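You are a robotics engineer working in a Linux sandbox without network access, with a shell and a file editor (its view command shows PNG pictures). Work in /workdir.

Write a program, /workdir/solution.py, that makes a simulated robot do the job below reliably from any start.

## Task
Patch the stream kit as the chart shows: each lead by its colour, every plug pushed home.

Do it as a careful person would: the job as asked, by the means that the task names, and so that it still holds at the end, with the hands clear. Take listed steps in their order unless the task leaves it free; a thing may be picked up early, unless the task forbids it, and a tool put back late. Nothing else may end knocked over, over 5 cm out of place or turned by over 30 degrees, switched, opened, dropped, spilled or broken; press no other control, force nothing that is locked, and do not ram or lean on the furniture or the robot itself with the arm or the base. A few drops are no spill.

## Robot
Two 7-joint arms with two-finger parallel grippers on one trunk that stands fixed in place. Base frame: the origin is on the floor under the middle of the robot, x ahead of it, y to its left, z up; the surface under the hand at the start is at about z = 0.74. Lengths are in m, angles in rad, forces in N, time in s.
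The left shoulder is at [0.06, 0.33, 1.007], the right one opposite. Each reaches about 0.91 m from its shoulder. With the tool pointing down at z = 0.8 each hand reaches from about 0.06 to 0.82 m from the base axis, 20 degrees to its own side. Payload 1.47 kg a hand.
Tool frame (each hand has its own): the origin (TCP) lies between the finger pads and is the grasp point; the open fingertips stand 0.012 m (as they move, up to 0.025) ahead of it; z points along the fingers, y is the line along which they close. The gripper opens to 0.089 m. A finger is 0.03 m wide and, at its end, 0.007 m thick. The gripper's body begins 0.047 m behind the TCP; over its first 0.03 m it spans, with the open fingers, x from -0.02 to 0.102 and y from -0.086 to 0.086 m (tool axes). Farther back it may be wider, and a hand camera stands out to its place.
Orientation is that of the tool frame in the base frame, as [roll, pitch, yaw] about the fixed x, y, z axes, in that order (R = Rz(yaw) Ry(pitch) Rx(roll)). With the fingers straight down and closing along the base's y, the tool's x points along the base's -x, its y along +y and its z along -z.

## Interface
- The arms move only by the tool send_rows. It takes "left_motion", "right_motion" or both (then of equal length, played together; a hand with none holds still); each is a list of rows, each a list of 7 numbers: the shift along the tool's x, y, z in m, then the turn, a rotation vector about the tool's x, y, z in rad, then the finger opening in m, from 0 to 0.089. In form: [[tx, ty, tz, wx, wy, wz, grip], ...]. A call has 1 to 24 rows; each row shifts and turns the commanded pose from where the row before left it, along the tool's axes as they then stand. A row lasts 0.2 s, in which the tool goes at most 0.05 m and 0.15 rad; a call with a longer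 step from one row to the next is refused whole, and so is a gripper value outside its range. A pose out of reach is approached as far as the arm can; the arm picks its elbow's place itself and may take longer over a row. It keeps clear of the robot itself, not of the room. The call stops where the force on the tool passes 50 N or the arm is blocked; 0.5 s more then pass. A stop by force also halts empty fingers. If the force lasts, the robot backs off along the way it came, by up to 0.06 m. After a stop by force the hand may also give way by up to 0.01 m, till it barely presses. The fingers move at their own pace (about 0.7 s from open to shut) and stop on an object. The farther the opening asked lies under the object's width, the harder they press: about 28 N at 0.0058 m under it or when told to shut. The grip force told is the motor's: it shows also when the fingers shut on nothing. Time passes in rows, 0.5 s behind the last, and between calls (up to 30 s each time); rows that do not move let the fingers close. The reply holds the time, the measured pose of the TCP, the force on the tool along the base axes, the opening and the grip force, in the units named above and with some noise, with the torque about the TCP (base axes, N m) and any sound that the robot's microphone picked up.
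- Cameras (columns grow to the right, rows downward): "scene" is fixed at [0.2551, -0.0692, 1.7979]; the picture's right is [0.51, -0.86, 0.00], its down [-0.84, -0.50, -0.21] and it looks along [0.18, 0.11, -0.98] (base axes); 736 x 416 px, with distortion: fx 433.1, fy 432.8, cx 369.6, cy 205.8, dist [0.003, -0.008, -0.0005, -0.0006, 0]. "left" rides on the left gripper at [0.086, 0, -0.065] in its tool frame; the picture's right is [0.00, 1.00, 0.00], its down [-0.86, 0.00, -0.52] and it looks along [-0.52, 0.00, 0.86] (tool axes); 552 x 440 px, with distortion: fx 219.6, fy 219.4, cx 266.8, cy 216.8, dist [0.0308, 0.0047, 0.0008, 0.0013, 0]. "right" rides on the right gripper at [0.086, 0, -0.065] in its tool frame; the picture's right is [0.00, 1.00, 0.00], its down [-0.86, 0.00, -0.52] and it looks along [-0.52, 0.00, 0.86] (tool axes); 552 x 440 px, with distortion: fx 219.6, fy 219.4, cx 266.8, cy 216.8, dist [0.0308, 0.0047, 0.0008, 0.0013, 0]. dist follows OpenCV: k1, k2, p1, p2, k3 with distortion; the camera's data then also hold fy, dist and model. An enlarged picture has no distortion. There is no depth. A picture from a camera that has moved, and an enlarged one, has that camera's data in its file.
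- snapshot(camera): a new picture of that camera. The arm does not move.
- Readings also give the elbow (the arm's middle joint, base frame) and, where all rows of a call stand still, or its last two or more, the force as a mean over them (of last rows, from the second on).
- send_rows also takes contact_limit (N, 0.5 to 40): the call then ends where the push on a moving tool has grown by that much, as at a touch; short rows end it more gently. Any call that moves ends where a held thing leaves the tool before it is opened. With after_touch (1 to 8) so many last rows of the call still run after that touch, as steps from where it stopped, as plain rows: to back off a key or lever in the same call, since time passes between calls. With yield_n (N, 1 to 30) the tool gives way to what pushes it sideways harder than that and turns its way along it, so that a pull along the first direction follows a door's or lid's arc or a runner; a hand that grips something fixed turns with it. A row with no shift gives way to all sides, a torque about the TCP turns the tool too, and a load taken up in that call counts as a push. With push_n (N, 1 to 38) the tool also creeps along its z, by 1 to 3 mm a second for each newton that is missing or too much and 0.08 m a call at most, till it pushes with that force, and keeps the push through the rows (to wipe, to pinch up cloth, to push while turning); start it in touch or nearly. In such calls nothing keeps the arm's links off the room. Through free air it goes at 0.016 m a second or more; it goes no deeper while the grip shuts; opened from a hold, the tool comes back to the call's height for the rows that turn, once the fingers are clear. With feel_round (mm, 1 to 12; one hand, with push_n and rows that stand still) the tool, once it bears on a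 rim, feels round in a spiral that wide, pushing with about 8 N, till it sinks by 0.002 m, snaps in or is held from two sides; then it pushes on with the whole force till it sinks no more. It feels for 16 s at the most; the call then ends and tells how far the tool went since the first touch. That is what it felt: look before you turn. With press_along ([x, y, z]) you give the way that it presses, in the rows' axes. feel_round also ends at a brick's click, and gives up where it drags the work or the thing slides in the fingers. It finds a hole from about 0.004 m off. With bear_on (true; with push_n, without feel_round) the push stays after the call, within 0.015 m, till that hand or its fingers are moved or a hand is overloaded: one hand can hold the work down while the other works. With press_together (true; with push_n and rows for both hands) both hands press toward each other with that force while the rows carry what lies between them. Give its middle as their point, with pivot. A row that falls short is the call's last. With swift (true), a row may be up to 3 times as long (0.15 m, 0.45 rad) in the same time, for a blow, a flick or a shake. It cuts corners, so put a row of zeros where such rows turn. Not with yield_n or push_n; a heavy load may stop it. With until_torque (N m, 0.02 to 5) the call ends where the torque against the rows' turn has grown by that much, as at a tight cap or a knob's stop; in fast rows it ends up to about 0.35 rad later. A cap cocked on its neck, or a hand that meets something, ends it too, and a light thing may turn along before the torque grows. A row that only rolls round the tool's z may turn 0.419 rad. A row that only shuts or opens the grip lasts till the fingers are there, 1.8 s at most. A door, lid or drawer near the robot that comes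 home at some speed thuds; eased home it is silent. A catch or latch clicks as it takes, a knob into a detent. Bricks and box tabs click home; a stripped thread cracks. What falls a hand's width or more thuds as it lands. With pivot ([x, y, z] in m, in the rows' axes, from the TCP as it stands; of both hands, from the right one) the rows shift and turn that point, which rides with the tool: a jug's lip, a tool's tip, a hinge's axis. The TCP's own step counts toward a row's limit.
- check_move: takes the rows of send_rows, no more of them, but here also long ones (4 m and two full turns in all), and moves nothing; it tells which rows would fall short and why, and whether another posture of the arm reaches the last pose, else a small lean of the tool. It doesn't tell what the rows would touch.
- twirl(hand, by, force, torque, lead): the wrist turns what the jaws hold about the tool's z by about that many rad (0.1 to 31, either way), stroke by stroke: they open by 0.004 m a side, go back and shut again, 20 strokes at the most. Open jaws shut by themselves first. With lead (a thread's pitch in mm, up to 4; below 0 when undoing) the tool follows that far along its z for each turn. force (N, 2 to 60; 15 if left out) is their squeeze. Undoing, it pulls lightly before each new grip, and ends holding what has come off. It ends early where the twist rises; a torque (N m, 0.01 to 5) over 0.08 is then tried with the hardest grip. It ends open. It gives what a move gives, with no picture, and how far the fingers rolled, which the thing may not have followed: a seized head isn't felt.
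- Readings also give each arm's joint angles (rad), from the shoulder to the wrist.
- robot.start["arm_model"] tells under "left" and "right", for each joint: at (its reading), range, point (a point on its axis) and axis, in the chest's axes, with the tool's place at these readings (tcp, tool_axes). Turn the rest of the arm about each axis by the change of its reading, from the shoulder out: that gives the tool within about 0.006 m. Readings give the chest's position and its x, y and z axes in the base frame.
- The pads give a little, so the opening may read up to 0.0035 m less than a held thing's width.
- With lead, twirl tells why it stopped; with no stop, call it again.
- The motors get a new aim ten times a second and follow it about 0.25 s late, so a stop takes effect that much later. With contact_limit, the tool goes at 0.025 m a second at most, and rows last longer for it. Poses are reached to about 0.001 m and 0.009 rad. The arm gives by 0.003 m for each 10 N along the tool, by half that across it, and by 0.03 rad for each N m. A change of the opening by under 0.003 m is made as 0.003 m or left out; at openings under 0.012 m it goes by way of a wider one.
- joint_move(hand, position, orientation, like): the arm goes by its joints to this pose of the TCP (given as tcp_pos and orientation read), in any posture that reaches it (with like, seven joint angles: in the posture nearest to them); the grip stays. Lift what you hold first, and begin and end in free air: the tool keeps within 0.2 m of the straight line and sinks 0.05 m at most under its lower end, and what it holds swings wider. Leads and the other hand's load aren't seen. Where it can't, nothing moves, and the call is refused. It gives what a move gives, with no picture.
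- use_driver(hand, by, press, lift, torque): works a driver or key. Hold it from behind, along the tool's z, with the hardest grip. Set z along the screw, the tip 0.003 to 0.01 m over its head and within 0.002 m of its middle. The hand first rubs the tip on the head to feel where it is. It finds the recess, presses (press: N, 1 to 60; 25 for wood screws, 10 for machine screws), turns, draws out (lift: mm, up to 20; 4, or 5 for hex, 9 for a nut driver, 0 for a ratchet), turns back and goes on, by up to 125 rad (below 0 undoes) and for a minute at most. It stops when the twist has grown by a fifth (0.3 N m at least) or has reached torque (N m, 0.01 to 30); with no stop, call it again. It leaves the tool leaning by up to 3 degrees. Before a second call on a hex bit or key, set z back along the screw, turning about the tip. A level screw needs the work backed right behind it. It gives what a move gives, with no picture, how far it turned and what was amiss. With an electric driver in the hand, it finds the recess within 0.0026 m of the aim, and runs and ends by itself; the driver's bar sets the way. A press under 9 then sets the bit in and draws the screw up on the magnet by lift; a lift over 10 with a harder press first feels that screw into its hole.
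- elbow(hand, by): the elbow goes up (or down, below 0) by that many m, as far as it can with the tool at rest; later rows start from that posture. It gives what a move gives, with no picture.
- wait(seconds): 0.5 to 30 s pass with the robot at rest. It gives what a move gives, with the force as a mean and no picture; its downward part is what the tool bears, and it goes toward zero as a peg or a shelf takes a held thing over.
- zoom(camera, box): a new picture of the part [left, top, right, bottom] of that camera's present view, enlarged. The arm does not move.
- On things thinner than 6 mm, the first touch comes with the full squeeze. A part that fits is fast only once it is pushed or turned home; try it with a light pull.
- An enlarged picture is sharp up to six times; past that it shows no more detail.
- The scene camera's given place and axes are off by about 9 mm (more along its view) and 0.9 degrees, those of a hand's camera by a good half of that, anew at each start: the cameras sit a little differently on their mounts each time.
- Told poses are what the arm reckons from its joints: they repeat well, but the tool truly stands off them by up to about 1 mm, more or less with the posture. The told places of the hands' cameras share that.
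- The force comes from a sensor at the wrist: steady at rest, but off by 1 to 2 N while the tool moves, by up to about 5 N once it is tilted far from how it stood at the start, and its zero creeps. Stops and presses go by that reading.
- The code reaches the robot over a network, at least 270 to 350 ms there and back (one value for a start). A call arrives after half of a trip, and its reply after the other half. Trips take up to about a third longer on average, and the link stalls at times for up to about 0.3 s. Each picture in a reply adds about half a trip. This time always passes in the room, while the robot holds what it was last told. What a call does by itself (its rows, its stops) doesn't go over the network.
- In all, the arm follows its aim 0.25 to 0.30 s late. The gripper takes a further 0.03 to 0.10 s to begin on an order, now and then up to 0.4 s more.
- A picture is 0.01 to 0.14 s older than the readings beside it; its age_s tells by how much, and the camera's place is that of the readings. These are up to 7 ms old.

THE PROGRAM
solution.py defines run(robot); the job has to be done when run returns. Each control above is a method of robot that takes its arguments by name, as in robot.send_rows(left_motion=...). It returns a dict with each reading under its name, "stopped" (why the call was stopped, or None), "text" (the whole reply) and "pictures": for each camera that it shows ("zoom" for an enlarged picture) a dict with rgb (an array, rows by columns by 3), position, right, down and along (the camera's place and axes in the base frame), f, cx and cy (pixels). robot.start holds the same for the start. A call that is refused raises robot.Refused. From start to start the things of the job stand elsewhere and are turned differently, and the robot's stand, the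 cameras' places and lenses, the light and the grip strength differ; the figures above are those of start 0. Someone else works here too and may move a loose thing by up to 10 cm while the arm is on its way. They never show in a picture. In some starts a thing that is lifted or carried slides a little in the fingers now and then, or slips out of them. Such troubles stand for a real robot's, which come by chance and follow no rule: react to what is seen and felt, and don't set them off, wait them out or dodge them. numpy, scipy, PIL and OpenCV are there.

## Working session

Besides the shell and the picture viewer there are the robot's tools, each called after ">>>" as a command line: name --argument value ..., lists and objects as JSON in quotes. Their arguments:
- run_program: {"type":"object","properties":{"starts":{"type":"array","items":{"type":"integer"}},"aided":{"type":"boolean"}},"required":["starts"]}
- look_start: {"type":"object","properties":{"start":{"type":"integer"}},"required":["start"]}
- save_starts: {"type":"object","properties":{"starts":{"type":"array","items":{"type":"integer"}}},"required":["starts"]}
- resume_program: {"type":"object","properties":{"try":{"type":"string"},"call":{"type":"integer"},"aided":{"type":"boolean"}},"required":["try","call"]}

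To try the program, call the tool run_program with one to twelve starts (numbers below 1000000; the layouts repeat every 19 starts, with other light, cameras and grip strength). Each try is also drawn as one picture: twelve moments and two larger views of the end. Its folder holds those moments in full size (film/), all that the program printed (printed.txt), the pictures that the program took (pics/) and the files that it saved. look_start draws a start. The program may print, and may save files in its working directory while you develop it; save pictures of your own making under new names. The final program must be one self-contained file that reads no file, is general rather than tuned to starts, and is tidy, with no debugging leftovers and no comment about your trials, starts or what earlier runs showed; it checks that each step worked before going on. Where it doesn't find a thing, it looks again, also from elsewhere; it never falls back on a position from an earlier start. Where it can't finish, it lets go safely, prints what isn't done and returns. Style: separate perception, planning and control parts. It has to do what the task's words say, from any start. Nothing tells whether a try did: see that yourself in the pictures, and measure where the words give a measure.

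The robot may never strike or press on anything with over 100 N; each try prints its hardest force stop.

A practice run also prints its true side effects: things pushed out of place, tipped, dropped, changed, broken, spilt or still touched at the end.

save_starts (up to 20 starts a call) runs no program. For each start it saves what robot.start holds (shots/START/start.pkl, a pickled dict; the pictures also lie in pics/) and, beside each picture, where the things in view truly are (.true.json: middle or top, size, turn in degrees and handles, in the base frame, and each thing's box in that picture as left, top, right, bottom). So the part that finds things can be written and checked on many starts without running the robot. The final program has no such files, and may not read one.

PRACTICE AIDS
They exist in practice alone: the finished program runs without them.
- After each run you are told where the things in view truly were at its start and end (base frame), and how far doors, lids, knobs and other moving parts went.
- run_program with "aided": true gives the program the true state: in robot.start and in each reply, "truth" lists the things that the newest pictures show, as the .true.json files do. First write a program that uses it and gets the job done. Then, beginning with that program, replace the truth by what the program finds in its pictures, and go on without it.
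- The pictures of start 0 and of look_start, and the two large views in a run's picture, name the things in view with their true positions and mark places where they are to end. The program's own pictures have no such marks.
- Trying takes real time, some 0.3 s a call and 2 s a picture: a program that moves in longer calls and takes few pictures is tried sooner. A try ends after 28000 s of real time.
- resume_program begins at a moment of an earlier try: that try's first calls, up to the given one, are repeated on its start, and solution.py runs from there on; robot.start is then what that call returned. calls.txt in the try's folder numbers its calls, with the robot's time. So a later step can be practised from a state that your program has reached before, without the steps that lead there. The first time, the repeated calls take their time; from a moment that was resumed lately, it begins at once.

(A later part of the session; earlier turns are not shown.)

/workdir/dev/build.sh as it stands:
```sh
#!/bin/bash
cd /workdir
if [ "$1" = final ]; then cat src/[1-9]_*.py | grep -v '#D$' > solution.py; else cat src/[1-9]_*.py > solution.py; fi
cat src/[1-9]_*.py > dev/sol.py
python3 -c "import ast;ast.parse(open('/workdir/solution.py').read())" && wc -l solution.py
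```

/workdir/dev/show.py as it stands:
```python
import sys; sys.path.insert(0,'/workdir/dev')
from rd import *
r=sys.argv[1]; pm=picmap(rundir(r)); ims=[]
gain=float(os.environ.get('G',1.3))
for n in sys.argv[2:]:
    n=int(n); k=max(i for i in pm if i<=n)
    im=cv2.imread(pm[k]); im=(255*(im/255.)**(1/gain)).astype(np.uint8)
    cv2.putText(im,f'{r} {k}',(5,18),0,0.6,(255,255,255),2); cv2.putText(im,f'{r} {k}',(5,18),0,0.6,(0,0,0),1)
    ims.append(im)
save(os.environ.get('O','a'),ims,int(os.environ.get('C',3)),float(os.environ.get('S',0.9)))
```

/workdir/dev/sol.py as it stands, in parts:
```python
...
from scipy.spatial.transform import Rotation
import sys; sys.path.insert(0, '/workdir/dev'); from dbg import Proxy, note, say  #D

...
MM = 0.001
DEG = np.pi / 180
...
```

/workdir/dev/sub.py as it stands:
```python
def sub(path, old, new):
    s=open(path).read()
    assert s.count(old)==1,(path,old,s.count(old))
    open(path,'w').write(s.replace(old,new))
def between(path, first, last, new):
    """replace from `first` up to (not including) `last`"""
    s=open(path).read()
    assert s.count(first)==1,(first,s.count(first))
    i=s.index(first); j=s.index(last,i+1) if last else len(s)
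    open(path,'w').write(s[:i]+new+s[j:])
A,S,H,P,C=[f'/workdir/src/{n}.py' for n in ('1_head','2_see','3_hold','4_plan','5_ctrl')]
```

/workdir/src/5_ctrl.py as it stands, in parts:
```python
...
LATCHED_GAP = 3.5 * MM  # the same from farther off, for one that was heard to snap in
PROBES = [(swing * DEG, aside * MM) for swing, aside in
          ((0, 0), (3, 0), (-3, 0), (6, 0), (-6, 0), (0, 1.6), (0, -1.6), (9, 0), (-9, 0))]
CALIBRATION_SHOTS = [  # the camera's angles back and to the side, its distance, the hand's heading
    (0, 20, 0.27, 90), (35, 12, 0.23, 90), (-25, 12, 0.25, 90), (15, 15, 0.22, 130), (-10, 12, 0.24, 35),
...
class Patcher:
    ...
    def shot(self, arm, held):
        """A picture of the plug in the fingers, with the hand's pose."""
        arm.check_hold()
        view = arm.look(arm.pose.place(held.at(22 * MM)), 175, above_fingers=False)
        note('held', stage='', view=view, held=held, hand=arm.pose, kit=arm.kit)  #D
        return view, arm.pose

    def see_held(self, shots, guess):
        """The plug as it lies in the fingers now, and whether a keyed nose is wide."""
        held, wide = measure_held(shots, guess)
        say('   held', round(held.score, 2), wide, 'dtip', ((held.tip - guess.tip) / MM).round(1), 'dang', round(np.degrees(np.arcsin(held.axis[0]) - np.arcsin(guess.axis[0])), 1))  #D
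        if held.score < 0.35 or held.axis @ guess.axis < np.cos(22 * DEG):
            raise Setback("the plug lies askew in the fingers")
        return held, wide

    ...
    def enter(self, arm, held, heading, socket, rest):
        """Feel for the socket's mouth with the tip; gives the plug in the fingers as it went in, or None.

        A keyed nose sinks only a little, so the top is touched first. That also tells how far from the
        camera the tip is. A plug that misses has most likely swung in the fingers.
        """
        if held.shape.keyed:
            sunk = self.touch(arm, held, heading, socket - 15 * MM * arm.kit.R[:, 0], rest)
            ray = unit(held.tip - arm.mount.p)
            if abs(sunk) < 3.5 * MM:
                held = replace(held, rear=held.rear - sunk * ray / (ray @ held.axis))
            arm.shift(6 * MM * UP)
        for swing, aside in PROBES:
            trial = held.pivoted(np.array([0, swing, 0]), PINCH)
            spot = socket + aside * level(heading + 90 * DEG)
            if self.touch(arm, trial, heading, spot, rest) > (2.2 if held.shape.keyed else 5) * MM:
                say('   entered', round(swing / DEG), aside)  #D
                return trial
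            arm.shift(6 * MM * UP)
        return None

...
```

>>> save_starts --starts '[24,25,26,27,110,112,113,114,115,116]'

```text
shots/24: start.pkl, pics/000_scene.true.json, pics/000_right.true.json, pics/000_left.true.json
shots/25: start.pkl, pics/000_scene.true.json, pics/000_right.true.json, pics/000_left.true.json
shots/26: start.pkl, pics/000_scene.true.json, pics/000_right.true.json, pics/000_left.true.json
shots/27: start.pkl, pics/000_scene.true.json, pics/000_right.true.json, pics/000_left.true.json
shots/110: start.pkl, pics/000_scene.true.json, pics/000_right.true.json, pics/000_left.true.json
shots/112: start.pkl, pics/000_scene.true.json, pics/000_right.true.json, pics/000_left.true.json
shots/113: start.pkl, pics/000_scene.true.json, pics/000_right.true.json, pics/000_left.true.json
shots/114: start.pkl, pics/000_scene.true.json, pics/000_right.true.json, pics/000_left.true.json
shots/115: start.pkl, pics/000_scene.true.json, pics/000_right.true.json, pics/000_left.true.json
shots/116: start.pkl, pics/000_scene.true.json, pics/000_right.true.json, pics/000_left.true.json
```

>>> resume_program --try "033_start24" --call 226 --aided true

```text
start 24: the program ran to its end; ended at 497 s after 18 calls; force stops 0; side effects: none; picture: runs/038_start24/film.png
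truly, at the start (base frame, m): red lead middle [0.503, 0.126, 0.743]; red plug middle [0.517, 0.263, 0.747], turned 65.0 degrees; red plug middle [0.561, 0.251, 0.747], turned 8.0 degrees; blue lead middle [0.431, 0.224, 0.743]; blue plug middle [0.426, 0.352, 0.747], turned 26.0 degrees; blue plug middle [0.472, 0.349, 0.747], turned 2.0 degrees; yellow lead middle [0.379, 0.008, 0.743]; yellow plug middle [0.389, 0.145, 0.747], turned -3.0 degrees; yellow plug middle [0.434, 0.134, 0.747], turned 160.0 degrees; green lead middle [0.54, -0.166, 0.743]; green plug middle [0.48, -0.042, 0.747], turned 36.0 degrees; green plug middle [0.524, -0.029, 0.747], turned 70.0 degrees; purple lead middle [0.395, -0.354, 0.743]; purple plug middle [0.39, -0.224, 0.747], turned -93.0 degrees; purple plug middle [0.436, -0.231, 0.747], turned -105.0 degrees
truly, at the end (base frame, m): red lead middle [0.503, 0.126, 0.743]; red plug middle [0.517, 0.263, 0.747], turned 65.0 degrees; red plug middle [0.561, 0.251, 0.747], turned 8.0 degrees; blue lead middle [0.431, 0.224, 0.743]; blue plug middle [0.426, 0.352, 0.747], turned 26.0 degrees; blue plug middle [0.472, 0.349, 0.747], turned 2.0 degrees; yellow lead middle [0.379, 0.008, 0.743]; yellow plug middle [0.389, 0.145, 0.747], turned -3.0 degrees; yellow plug middle [0.434, 0.134, 0.747], turned 160.0 degrees; green lead middle [0.566, -0.314, 0.785]; green plug middle [0.507, -0.154, 0.748], turned 16.0 degrees; green plug middle [0.612, -0.275, 0.79], turned -60.0 degrees; purple lead middle [0.581, -0.296, 0.812]; purple plug middle [0.612, -0.172, 0.799], turned 89.0 degrees; purple plug middle [0.612, -0.385, 0.799], turned -91.0 degrees; patch chart middle [0.871, 0.065, 0.873], turned -102.0 degrees
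{'SCREEN IN', 'ENCODER NET', 'MODEM NET'}
```

```bash
cd /workdir; grep -v ' \. ' runs/038_start24/dbg.txt | cut -c1-200; for s in 24 25 26 27 32 110 112 113 114 115 116; do d=runs/033_start$s; echo "== $s: lays $(grep -c 'PLAN [a-z]* lay' $d/dbg.txt) plans $(grep -c PLAN $d/dbg.txt) draped $(grep -c DRAPED $d/dbg.txt) hooked $(grep -c HOOKED $d/dbg.txt) setbacks $(grep -c SETBACK $d/dbg.txt) maxcover $(grep covered $d/dbg.txt | sed 's/.*\[//; s/\]//' | tr ' ' '\n' | sort -n | tail -1) maxF $(grep -o 'F \[[^]]*\]' $d/dbg.txt | tr -d 'F[],' | awk '{f=sqrt($1*$1+$2*$2+$3*$3); if(f>m)m=f} END{print m}')"; done
```

```text
[  0    0.0] ===== ENCODER NET
[  6  472.1]    push 13 0 [-2.4  0.3 13.3] 41.3 False
[  7  474.1]    push 13 0 [-1.7  0.4 11.8] 41.2 False
[  8  476.2]    push 18 0 [-2.9 -1.4 17.1] 40.8 False
[  9  478.2]    push 23 0 [-3.7 -1.5 22.2] 40.3 False
[ 10  482.2]    push 23 2 [-4.6 -2.8 24.7] 39.5 False
[ 15  490.6]       standing purple 0.9 [-2.3322  1.6194 -0.5415]
[ 15  490.6]    JUDGE ENCODER NET 0.9 -0.5
[ 18  496.9]       covered [0. 0.]
== 24: lays 2 plans 12 draped 0 hooked 0 setbacks 0 maxcover 0. maxF 32.6917
== 25: lays 3 plans 13 draped 0 hooked 0 setbacks 0 maxcover 0. maxF 25.5462
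== 26: lays 4 plans 17 draped 0 hooked 0 setbacks 0 maxcover 0. maxF 26.1086
== 27: lays 2 plans 13 draped 0 hooked 0 setbacks 1 maxcover 0. maxF 23.6019
== 32: lays 11 plans 21 draped 0 hooked 0 setbacks 3 maxcover 0. maxF 23.2966
== 110: lays 6 plans 17 draped 0 hooked 0 setbacks 3 maxcover 0. maxF 28.1716
== 112: lays 3 plans 14 draped 0 hooked 0 setbacks 1 maxcover 0. maxF 23.265
== 113: lays 6 plans 16 draped 0 hooked 0 setbacks 0 maxcover 0. maxF 23.1489
== 114: lays 2 plans 12 draped 0 hooked 0 setbacks 0 maxcover 0. maxF 24.4829
== 115: lays 2 plans 12 draped 0 hooked 0 setbacks 0 maxcover 0. maxF 22.9109
== 116: lays 4 plans 15 draped 0 hooked 0 setbacks 0 maxcover 0. maxF 26.624
```

```bash
cd /workdir; ls runs/025_start24; head -5 runs/025_start24/calls.txt; awk '{print $4,$5,$6,$7}' runs/025_start24/calls.txt | sort | uniq -c; cat runs/025_start24/printed.txt; echo; cat runs/025_start25/printed.txt; wc -l runs/025_start2[45]/calls.txt
```

```text
calls.txt
film
film.png
pics
printed.txt
solution.py
1 1.5 s send_rows
2 3.4 s send_rows
3 4.8 s send_rows
4 9.8 s joint_move
5 10.8 s joint_move
     25 check_move   
    110 joint_move   
    357 send_rows   
    154 zoom   
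SWITCHER PGM: the plug lies askew in the fingers
All ten plugs are home.

All ten plugs are home.
  646 runs/025_start24/calls.txt
  536 runs/025_start25/calls.txt
 1182 total
```

```bash
cd /workdir; for s in 24 25; do python3 - <<EOF
t=0;out=''
for l in open('runs/025_start$s/calls.txt'):
    n,tt,_,k=l.split(); tt=float(tt); d=tt-t; t=tt
    if k=='check_move': out+='\n%s: c '%n
    elif k=='zoom': out+='z '
    elif k=='joint_move': out+='J%.0f '%d
    else: out+='%.1f '%d
print(out); print('-----')
EOF
done
```

```text
1.5 1.9 1.4 J5 J1 1.3 J2 J1 z J2 z J2 z J3 z J3 z J2 z J3 z J3 z J2 z J3 z J2 z J2 J3 z J3 z J3 z J3 z J3 z J2 z J3 z J2 z J2 z J3 J2 z J2 z J2 z J2 z J5 
59: c 6.0 z 2.2 1.7 1.3 3.5 z 
67: c 18.4 2.0 z z 2.2 1.5 z 4.6 1.6 2.0 1.3 1.6 1.7 2.0 1.3 1.2 2.1 2.0 2.1 2.0 2.1 2.0 2.0 4.0 2.0 2.1 2.0 1.9 2.5 z 3.4 3.5 J2 z J2 z J2 z J2 z J6 
109: c 6.1 z 2.0 1.7 1.3 3.5 6.2 3.6 1.4 1.4 8.2 J1 z J2 z J3 z J2 z J9 
130: c 6.1 z 2.0 1.7 1.3 3.4 z 
138: c 16.2 1.1 z z 2.2 1.4 z 3.5 1.8 2.0 1.3 2.0 1.6 2.1 1.2 1.3 1.7 2.0 1.3 1.4 2.0 2.1 2.0 2.1 2.0 2.0 2.1 2.0 2.1 1.4 2.5 z 3.4 3.4 J2 z J2 z J2 z J2 z J3 
182: c 6.9 z 2.0 1.7 1.2 3.5 z 
190: c 14.6 4.8 z z 2.2 1.5 z 4.6 1.7 2.1 1.2 1.7 2.0 2.0 2.1 2.1 2.0 2.1 2.0 1.4 2.5 z 3.4 3.4 J3 z J2 z J2 z J2 z J6 J3 
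225: c 6.0 z 1.9 1.8 1.2 3.5 z 
233: c 19.6 5.1 z z 2.3 1.4 z 3.2 1.9 2.0 2.0 2.1 2.0 2.1 2.0 2.1 2.0 2.4 z 3.4 3.5 J3 J3 z J2 z J2 z J3 z J3 
265: c 6.8 z 2.0 1.7 1.2 3.4 z 
273: c 13.6 z z 2.3 1.4 z 2.9 2.1 2.0 2.1 2.0 2.1 2.0 2.1 1.5 2.4 z 3.4 3.5 J2 z J2 z J2 z J3 z J3 J4 
303: c 6.0 z 1.9 1.8 1.2 3.4 z 
311: c 19.4 1.1 z z 2.3 1.4 z 2.9 1.9 2.1 1.2 2.1 1.7 2.0 1.3 1.3 1.8 2.0 1.2 1.5 1.8 2.0 1.3 1.5 2.1 2.0 1.2 1.3 2.0 2.1 1.2 1.3 1.9 2.0 1.3 1.4 1.9 2.0 1.3 1.6 2.1 2.0 2.1 2.0 2.0 2.1 2.0 2.1 2.0 2.0 3.9 1.6 2.1 2.0 3.0 2.2 z z 3.1 1.4 z 2.9 
374: c 3.4 7.1 3.0 1.4 1.4 7.8 2.1 J2 J1 z J2 z J2 z J2 z J2 z J2 z J4 
396: c 6.1 z 2.0 1.8 1.2 3.4 3.4 3.5 1.4 8.4 J2 z J2 z J2 z J2 z J4 J3 
417: c 6.9 z 1.9 1.7 1.3 3.4 z 
425: c 14.2 z z 2.3 1.4 z 3.2 1.7 2.1 1.2 1.2 1.9 2.1 2.0 2.1 2.0 2.1 2.0 2.0 2.1 1.4 2.5 z 3.3 2.7 J3 J3 z J2 z J2 z J3 z J6 
461: c 6.1 z 1.9 1.9 1.3 3.4 z 
469: c 18.7 5.1 z z 2.3 1.4 z 3.5 2.1 2.0 2.0 2.1 2.2 2.1 2.0 1.4 2.5 z 3.4 3.5 J2 z J2 z J3 z J2 z J4 
499: c 6.1 z 1.9 1.7 1.2 1.3 3.4 z 
508: c 13.8 z z 2.3 1.4 z 3.4 2.0 2.1 2.0 2.0 2.1 2.0 2.1 2.0 2.0 2.3 2.4 z 3.5 3.5 J2 z J2 z J2 z J2 z J3 
539: c 6.0 z 1.9 1.8 1.3 1.2 3.5 z 
548: c 13.8 z z 2.2 1.4 z 3.4 1.8 2.0 1.3 1.2 1.7 2.1 1.3 1.2 1.9 2.0 1.3 1.4 1.9 2.0 2.1 2.0 2.0 2.1 2.0 2.0 1.5 2.4 z 3.4 3.6 J2 z J2 z J2 z J2 z J3 
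590: c 6.8 z 1.9 1.8 1.2 1.3 3.4 z 
599: c 14.5 z z 2.3 1.5 z 3.1 2.1 2.0 2.1 2.1 2.0 2.0 2.1 2.0 2.1 2.0 2.0 2.1 1.8 2.5 z 3.4 3.6 J2 z J2 z J2 z J1 z J2 z J1 z J4 J3 z J2 z J1 z J2 z 1.8 J2 
-----
1.5 1.7 1.3 J5 J1 1.5 J2 J1 z J2 z J2 z J3 z J3 z J2 z J3 z J3 z J3 z J3 z J2 z J2 J4 z J3 z J3 z J2 z J3 z J3 z J4 z J2 z J2 z J3 J2 z J2 z J2 z J2 z J10 
59: c 6.1 z 2.1 1.8 1.2 3.5 4.8 3.4 1.5 8.2 J2 z J2 z J2 z J2 z J4 
79: c 6.1 z 2.0 1.7 1.3 3.4 z 
87: c 17.6 1.1 z z 2.3 1.5 z 5.1 1.6 2.1 1.3 1.6 2.1 2.1 2.0 2.1 2.1 2.0 2.1 2.1 1.5 2.5 z 3.4 3.5 J2 z J2 z J2 z J2 z J7 
122: c 6.9 z 1.9 1.8 1.3 3.5 6.4 3.5 1.3 1.5 8.2 J2 z J2 z J3 z J3 z J8 
143: c 6.1 z 1.9 1.8 1.4 3.4 z 
151: c 15.7 z z 2.2 1.5 z 3.0 1.8 2.1 2.1 2.0 2.1 2.1 2.0 2.1 2.1 2.0 2.1 1.4 2.5 z 3.5 3.5 J2 z J2 z J3 z J2 z J3 
184: c 6.0 z 2.0 1.7 1.3 3.4 z 
192: c 14.2 5.0 z z 2.3 1.4 z 4.6 1.7 2.1 1.3 1.6 1.8 2.1 2.0 2.1 2.1 2.0 2.1 1.9 2.5 z 3.4 4.3 J2 z J3 z J3 z J3 z J6 J3 
227: c 6.0 z 1.9 1.8 1.2 3.5 z 
235: c 19.2 2.9 z z 2.3 1.5 z 3.2 1.9 2.0 2.1 2.1 2.2 2.0 2.1 2.1 2.0 2.1 1.7 2.5 z 3.4 3.6 J3 J2 z J2 z J2 z J3 z J6 
269: c 6.0 2.6 1.8 1.2 4.0 5.5 4.4 1.5 8.3 J2 z J2 z J2 z J2 z J4 
288: c 6.1 z 2.0 1.7 1.3 3.4 z 
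296: c 14.5 z z 2.3 1.4 z 3.1 2.1 2.0 2.1 2.1 2.0 2.1 2.1 2.0 2.1 1.5 2.5 z 3.4 3.5 J2 z J2 z J2 z J2 z J4 
327: c 6.1 z 2.0 1.7 1.3 3.5 z 
335: c 13.9 z z 2.3 1.5 z 3.0 1.9 2.0 2.1 2.1 2.1 2.0 2.1 2.1 1.4 2.5 z 3.4 3.5 J3 J3 z J2 z J2 z J2 z J6 
366: c 6.1 z 2.0 1.8 1.2 3.5 z 
374: c 20.3 6.7 z z 2.3 1.5 z 3.2 1.9 2.1 2.0 2.1 2.0 2.1 2.1 1.2 2.5 z 3.6 3.4 J2 z J2 z J2 z J2 z J4 
404: c 6.1 z 2.1 1.7 1.3 3.4 z 
412: c 15.4 1.1 z z 2.2 1.5 z 3.0 1.9 2.0 2.1 2.1 2.1 2.0 2.1 2.1 2.0 2.1 1.4 2.5 z 3.4 3.3 J2 z J2 z J2 z J3 z J4 
445: c 6.1 z 2.0 1.8 1.3 3.4 z 
453: c 12.9 z z 2.2 1.5 z 3.2 2.0 2.1 2.0 2.1 2.0 2.1 2.1 2.1 2.0 1.3 2.5 z 3.4 3.4 J2 z J2 z J2 z J3 z J4 
484: c 6.8 z 2.0 1.7 1.2 1.3 3.5 z 
493: c 14.6 z z 2.3 1.5 z 3.3 2.1 2.1 2.0 2.1 2.0 2.1 2.0 2.1 1.4 2.5 z 3.4 3.5 J2 z J2 z J2 z J2 z J2 z J2 z J4 J2 z J2 z J2 z J2 z 1.6 J2 
-----
```

```bash
cd /workdir; sed -n 350,376p runs/025_start24/calls.txt | tr '\n' ';'; C=3 S=0.8 python3 dev/show.py 25.24 310 314 318 369 370 373
```

```text
350 730.3 s send_rows;351 731.9 s send_rows;352 734.0 s send_rows;353 736.0 s send_rows;354 738.1 s send_rows;355 740.1 s send_rows;356 742.1 s send_rows;357 744.2 s send_rows;358 746.2 s send_rows;359 748.3 s send_rows;360 750.3 s send_rows;361 752.3 s send_rows;362 756.2 s send_rows;363 757.8 s send_rows;364 759.9 s send_rows;365 761.9 s send_rows;366 764.9 s send_rows;367 767.1 s send_rows;368 767.4 s zoom;369 767.8 s zoom;370 770.9 s send_rows;371 772.3 s send_rows;372 772.6 s zoom;373 775.5 s send_rows;374 775.8 s check_move;375 779.2 s send_rows;376 786.3 s send_rows;
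```

View /workdir/v/a.png

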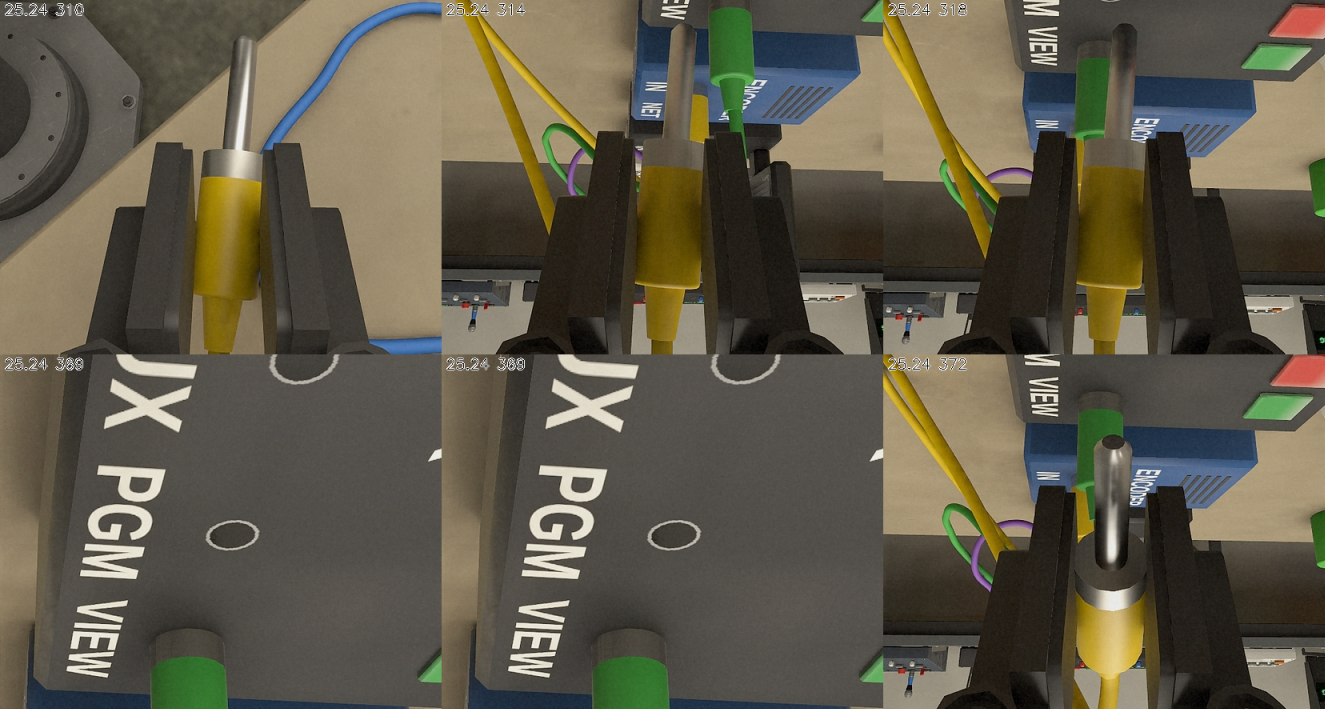

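```bash
cd /workdir; cat > dev/probes.py <<'EOF'
import sys,glob,re,collections
rows=[]
for d in sorted(sum((glob.glob(f'/workdir/runs/{r}_*') for r in sys.argv[1:]),[])):
    name=None; tips=[]; cur=None
    for l in open(d+'/dbg.txt'):
        if '=====' in l: name=l.split('=====')[1].strip(); cur=None
        elif 'socket off' in l: cur=dict(run=d.split('/')[-1],n=l[1:].split()[0],name=name,tips=[],ent=None,snap=None,top=0,held=held); rows.append(cur)
        elif '   held ' in l: held=l.split('held')[1].strip()
        elif cur is None: pass
        elif '   tip ' in l: cur['tips'].append(float(re.findall(r'\[([^\]]*)\]',l)[1].split()[2]))
        elif 'entered' in l: cur['ent']=l.split('entered')[1].strip()
        elif '   push ' in l and 'after' not in l:
            f=int(l.split('push')[1].split()[0]); cur['top']=max(cur['top'],f)
            if 'True' in l: cur['snap']=(f,int(l.split('push')[1].split()[1]))
for k in (False,True):
    R=[r for r in rows if r['name'].endswith('NET')==k]
    print('keyed',k,len(R),'probes',sorted(collections.Counter(len(r['tips'])-k for r in R).items()))
    print('  snap',sorted(collections.Counter(r['snap'] or (0,0) for r in R).items()))
    for r in R:
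        if len(r['tips'])-k>3 or not r['snap']: print('  ',r['run'],r['n'],r['name'],r['tips'],r['ent'],r['snap'],r['top'],'|',r['held'])
EOF
python3 dev/probes.py 023 024 033
```

```text
keyed False 276 probes [(1, 242), (2, 14), (3, 5), (7, 1), (8, 1), (9, 13)]
  snap [((0, 0), 17), ((13, 0), 62), ((18, 0), 90), ((23, 0), 82), ((28, 0), 25)]
   023_start1 354 SWITCHER IN 2 [1.5, 2.0, 0.8, 2.1, -0.1, 1.4, 1.4, -3.9, -0.6] None None 0 | 0.37 False dtip [0.1 0.1 0.1] dang 0.0
   023_start11 139 SCREEN IN [-7.0] 0 0.0 None 13 | 0.31 False dtip [ 2.6 -1.3  4.6] dang -0.1
   023_start11 176 SCREEN IN [6.0, -0.4, -0.3, -1.8, -0.6, -1.9, -1.9, -4.6, -1.1] None None 0 | 0.52 False dtip [0.1 0.5 0.2] dang -0.1
   023_start11 218 SCREEN IN [5.6, -0.4, 4.6, -0.7, 5.8, -0.5, -0.4, -2.1, 5.7] None None 0 | 0.48 False dtip [-12.8  -0.1   8.6] dang -17.6
   024_start11 541 STAGE CAM OUT [-0.4, -1.0, -1.3, -1.7, -1.9, -1.0, -1.3, -6.8] 9 0.0 None 33 | 0.6 False dtip [-3.  -0.3 -3.1] dang 0.1
   024_start13 216 SCREEN IN [-7.6] 0 0.0 None 33 | 0.55 False dtip [ 1.1 -0.6  1.8] dang -0.1
   024_start15 387 SWITCHER IN 2 [0.5, -1.2, -2.5, -1.2, -3.4, 0.7, 0.4, -0.5, 0.9] None None 0 | 0.6 False dtip [-0.7  0.1 -0.6] dang -0.3
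   024_start15 434 SWITCHER IN 2 [19.2, 19.6, 19.4, 19.5, 13.4, 12.3, 12.0, 11.6, 11.4] None None 0 | 0.44 False dtip [-0.6  1.7 -1.5] dang -0.1
   024_start15 511 SWITCHER IN 2 [22.0, 22.6, 17.4, 12.7, 12.9, 12.8, 13.0, 12.8, 13.4] None None 0 | 0.58 False dtip [ 0.3 -0.6 -0.1] dang 0.1
   024_start15 562 SWITCHER IN 2 [24.2, 23.3, 22.6, 22.6, 22.4, 22.0, 21.7, 22.3, 21.8] None None 0 | 0.57 False dtip [ 8.5 -0.3 -7.8] dang 10.9
   024_start15 661 SWITCHER IN 2 [21.5, 21.6, 21.1, 21.2, 21.0, 21.0, 21.0, 21.1, 20.7] None None 0 | 0.59 False dtip [-0.6  0.5 -0.5] dang -0.1
   024_start15 713 SWITCHER IN 2 [20.9, 20.4, 20.1, 19.9, 19.7, 19.0, 19.0, 11.6, 8.3] None None 0 | 0.54 False dtip [-12.8   0.2   7.3] dang -13.5
   024_start15 791 SWITCHER IN 2 [19.2, 18.8, 18.4, 10.5, 8.5, 8.4, 8.2, 8.0, 8.1] None None 0 | 0.58 False dtip [0.2 0.1 0.1] dang -0.1
   024_start15 844 SWITCHER IN 2 [19.1, 18.6, 18.0, 18.0, 12.2, 7.2, 3.8, 7.3, 3.2] None None 0 | 0.52 False dtip [-0.1  1.2 -0. ] dang -0.1
   024_start15 921 SWITCHER IN 2 [11.2, 11.9, 11.5, 12.6, 10.1, 10.2, 11.0, 8.9, 6.7] None None 0 | 0.62 False dtip [-0.3  0.5  0. ] dang -0.2
   024_start15 972 SWITCHER IN 2 [16.2, 16.1, 16.3, 16.3, 15.9, 15.6, 15.7, 15.6, 15.0] None None 0 | 0.6 False dtip [-0.3 -0.2 -0.1] dang -0.3
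   024_start4 803 CROWD CAM OUT [-5.4] 0 0.0 None 28 | 0.52 False dtip [ 2.5 -1.3  2.5] dang 0.1
   033_start25 458 SWITCHER IN 2 [-0.2, -0.3, -0.5, -0.4, -1.1, -0.4, -7.4] 0 -0.0016 (13, 0) 13 | 0.55 False dtip [ 1.6 -1.1  1.9] dang 0.0
keyed True 62 probes [(1, 52), (2, 2), (3, 8)]
  snap [((0, 0), 1), ((13, 0), 14), ((18, 0), 22), ((23, 0), 15), ((23, 1), 1), ((23, 2), 4), ((28, 0), 4), ((33, 2), 1)]
   024_start13 278 ENCODER NET [-0.0, -3.0] 0 0.0 None 33 | 0.47 True dtip [ 4.1 -0.6 -3.6] dang 19.5
```

```bash
cd /workdir; cat > /tmp/e6.py <<'EOF'
import sys; sys.path.insert(0,'/workdir/dev')
from sub import *
sub(C,'''PROBES = [(swing * DEG, aside * MM) for swing, aside in
          ((0, 0), (3, 0), (-3, 0), (6, 0), (-6, 0), (0, 1.6), (0, -1.6), (9, 0), (-9, 0))]
''','''PROBES = np.array([(0, 0), (3, 0), (-3, 0), (0, 1.6), (0, -1.6), (6, 0), (-6, 0)]) * [DEG, MM]  # swing, aside
''')
sub(C,'''        camera the tip is. A plug that misses has most likely swung in the fingers.
''','''        camera the tip is. A plug that misses has most likely swung in the fingers, and one that sinks
        after several misses may only have folded over.
''')
sub(C,'''        for swing, aside in PROBES:
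''','''        for misses, (swing, aside) in enumerate(PROBES):
''')
sub(C,'''                return trial
''','''                if misses > 2:
                    self.see_held([self.shot(arm, trial)], trial)
                return trial
''')
EOF
python3 /tmp/e6.py; dev/build.sh
```

```text
1933 solution.py
```

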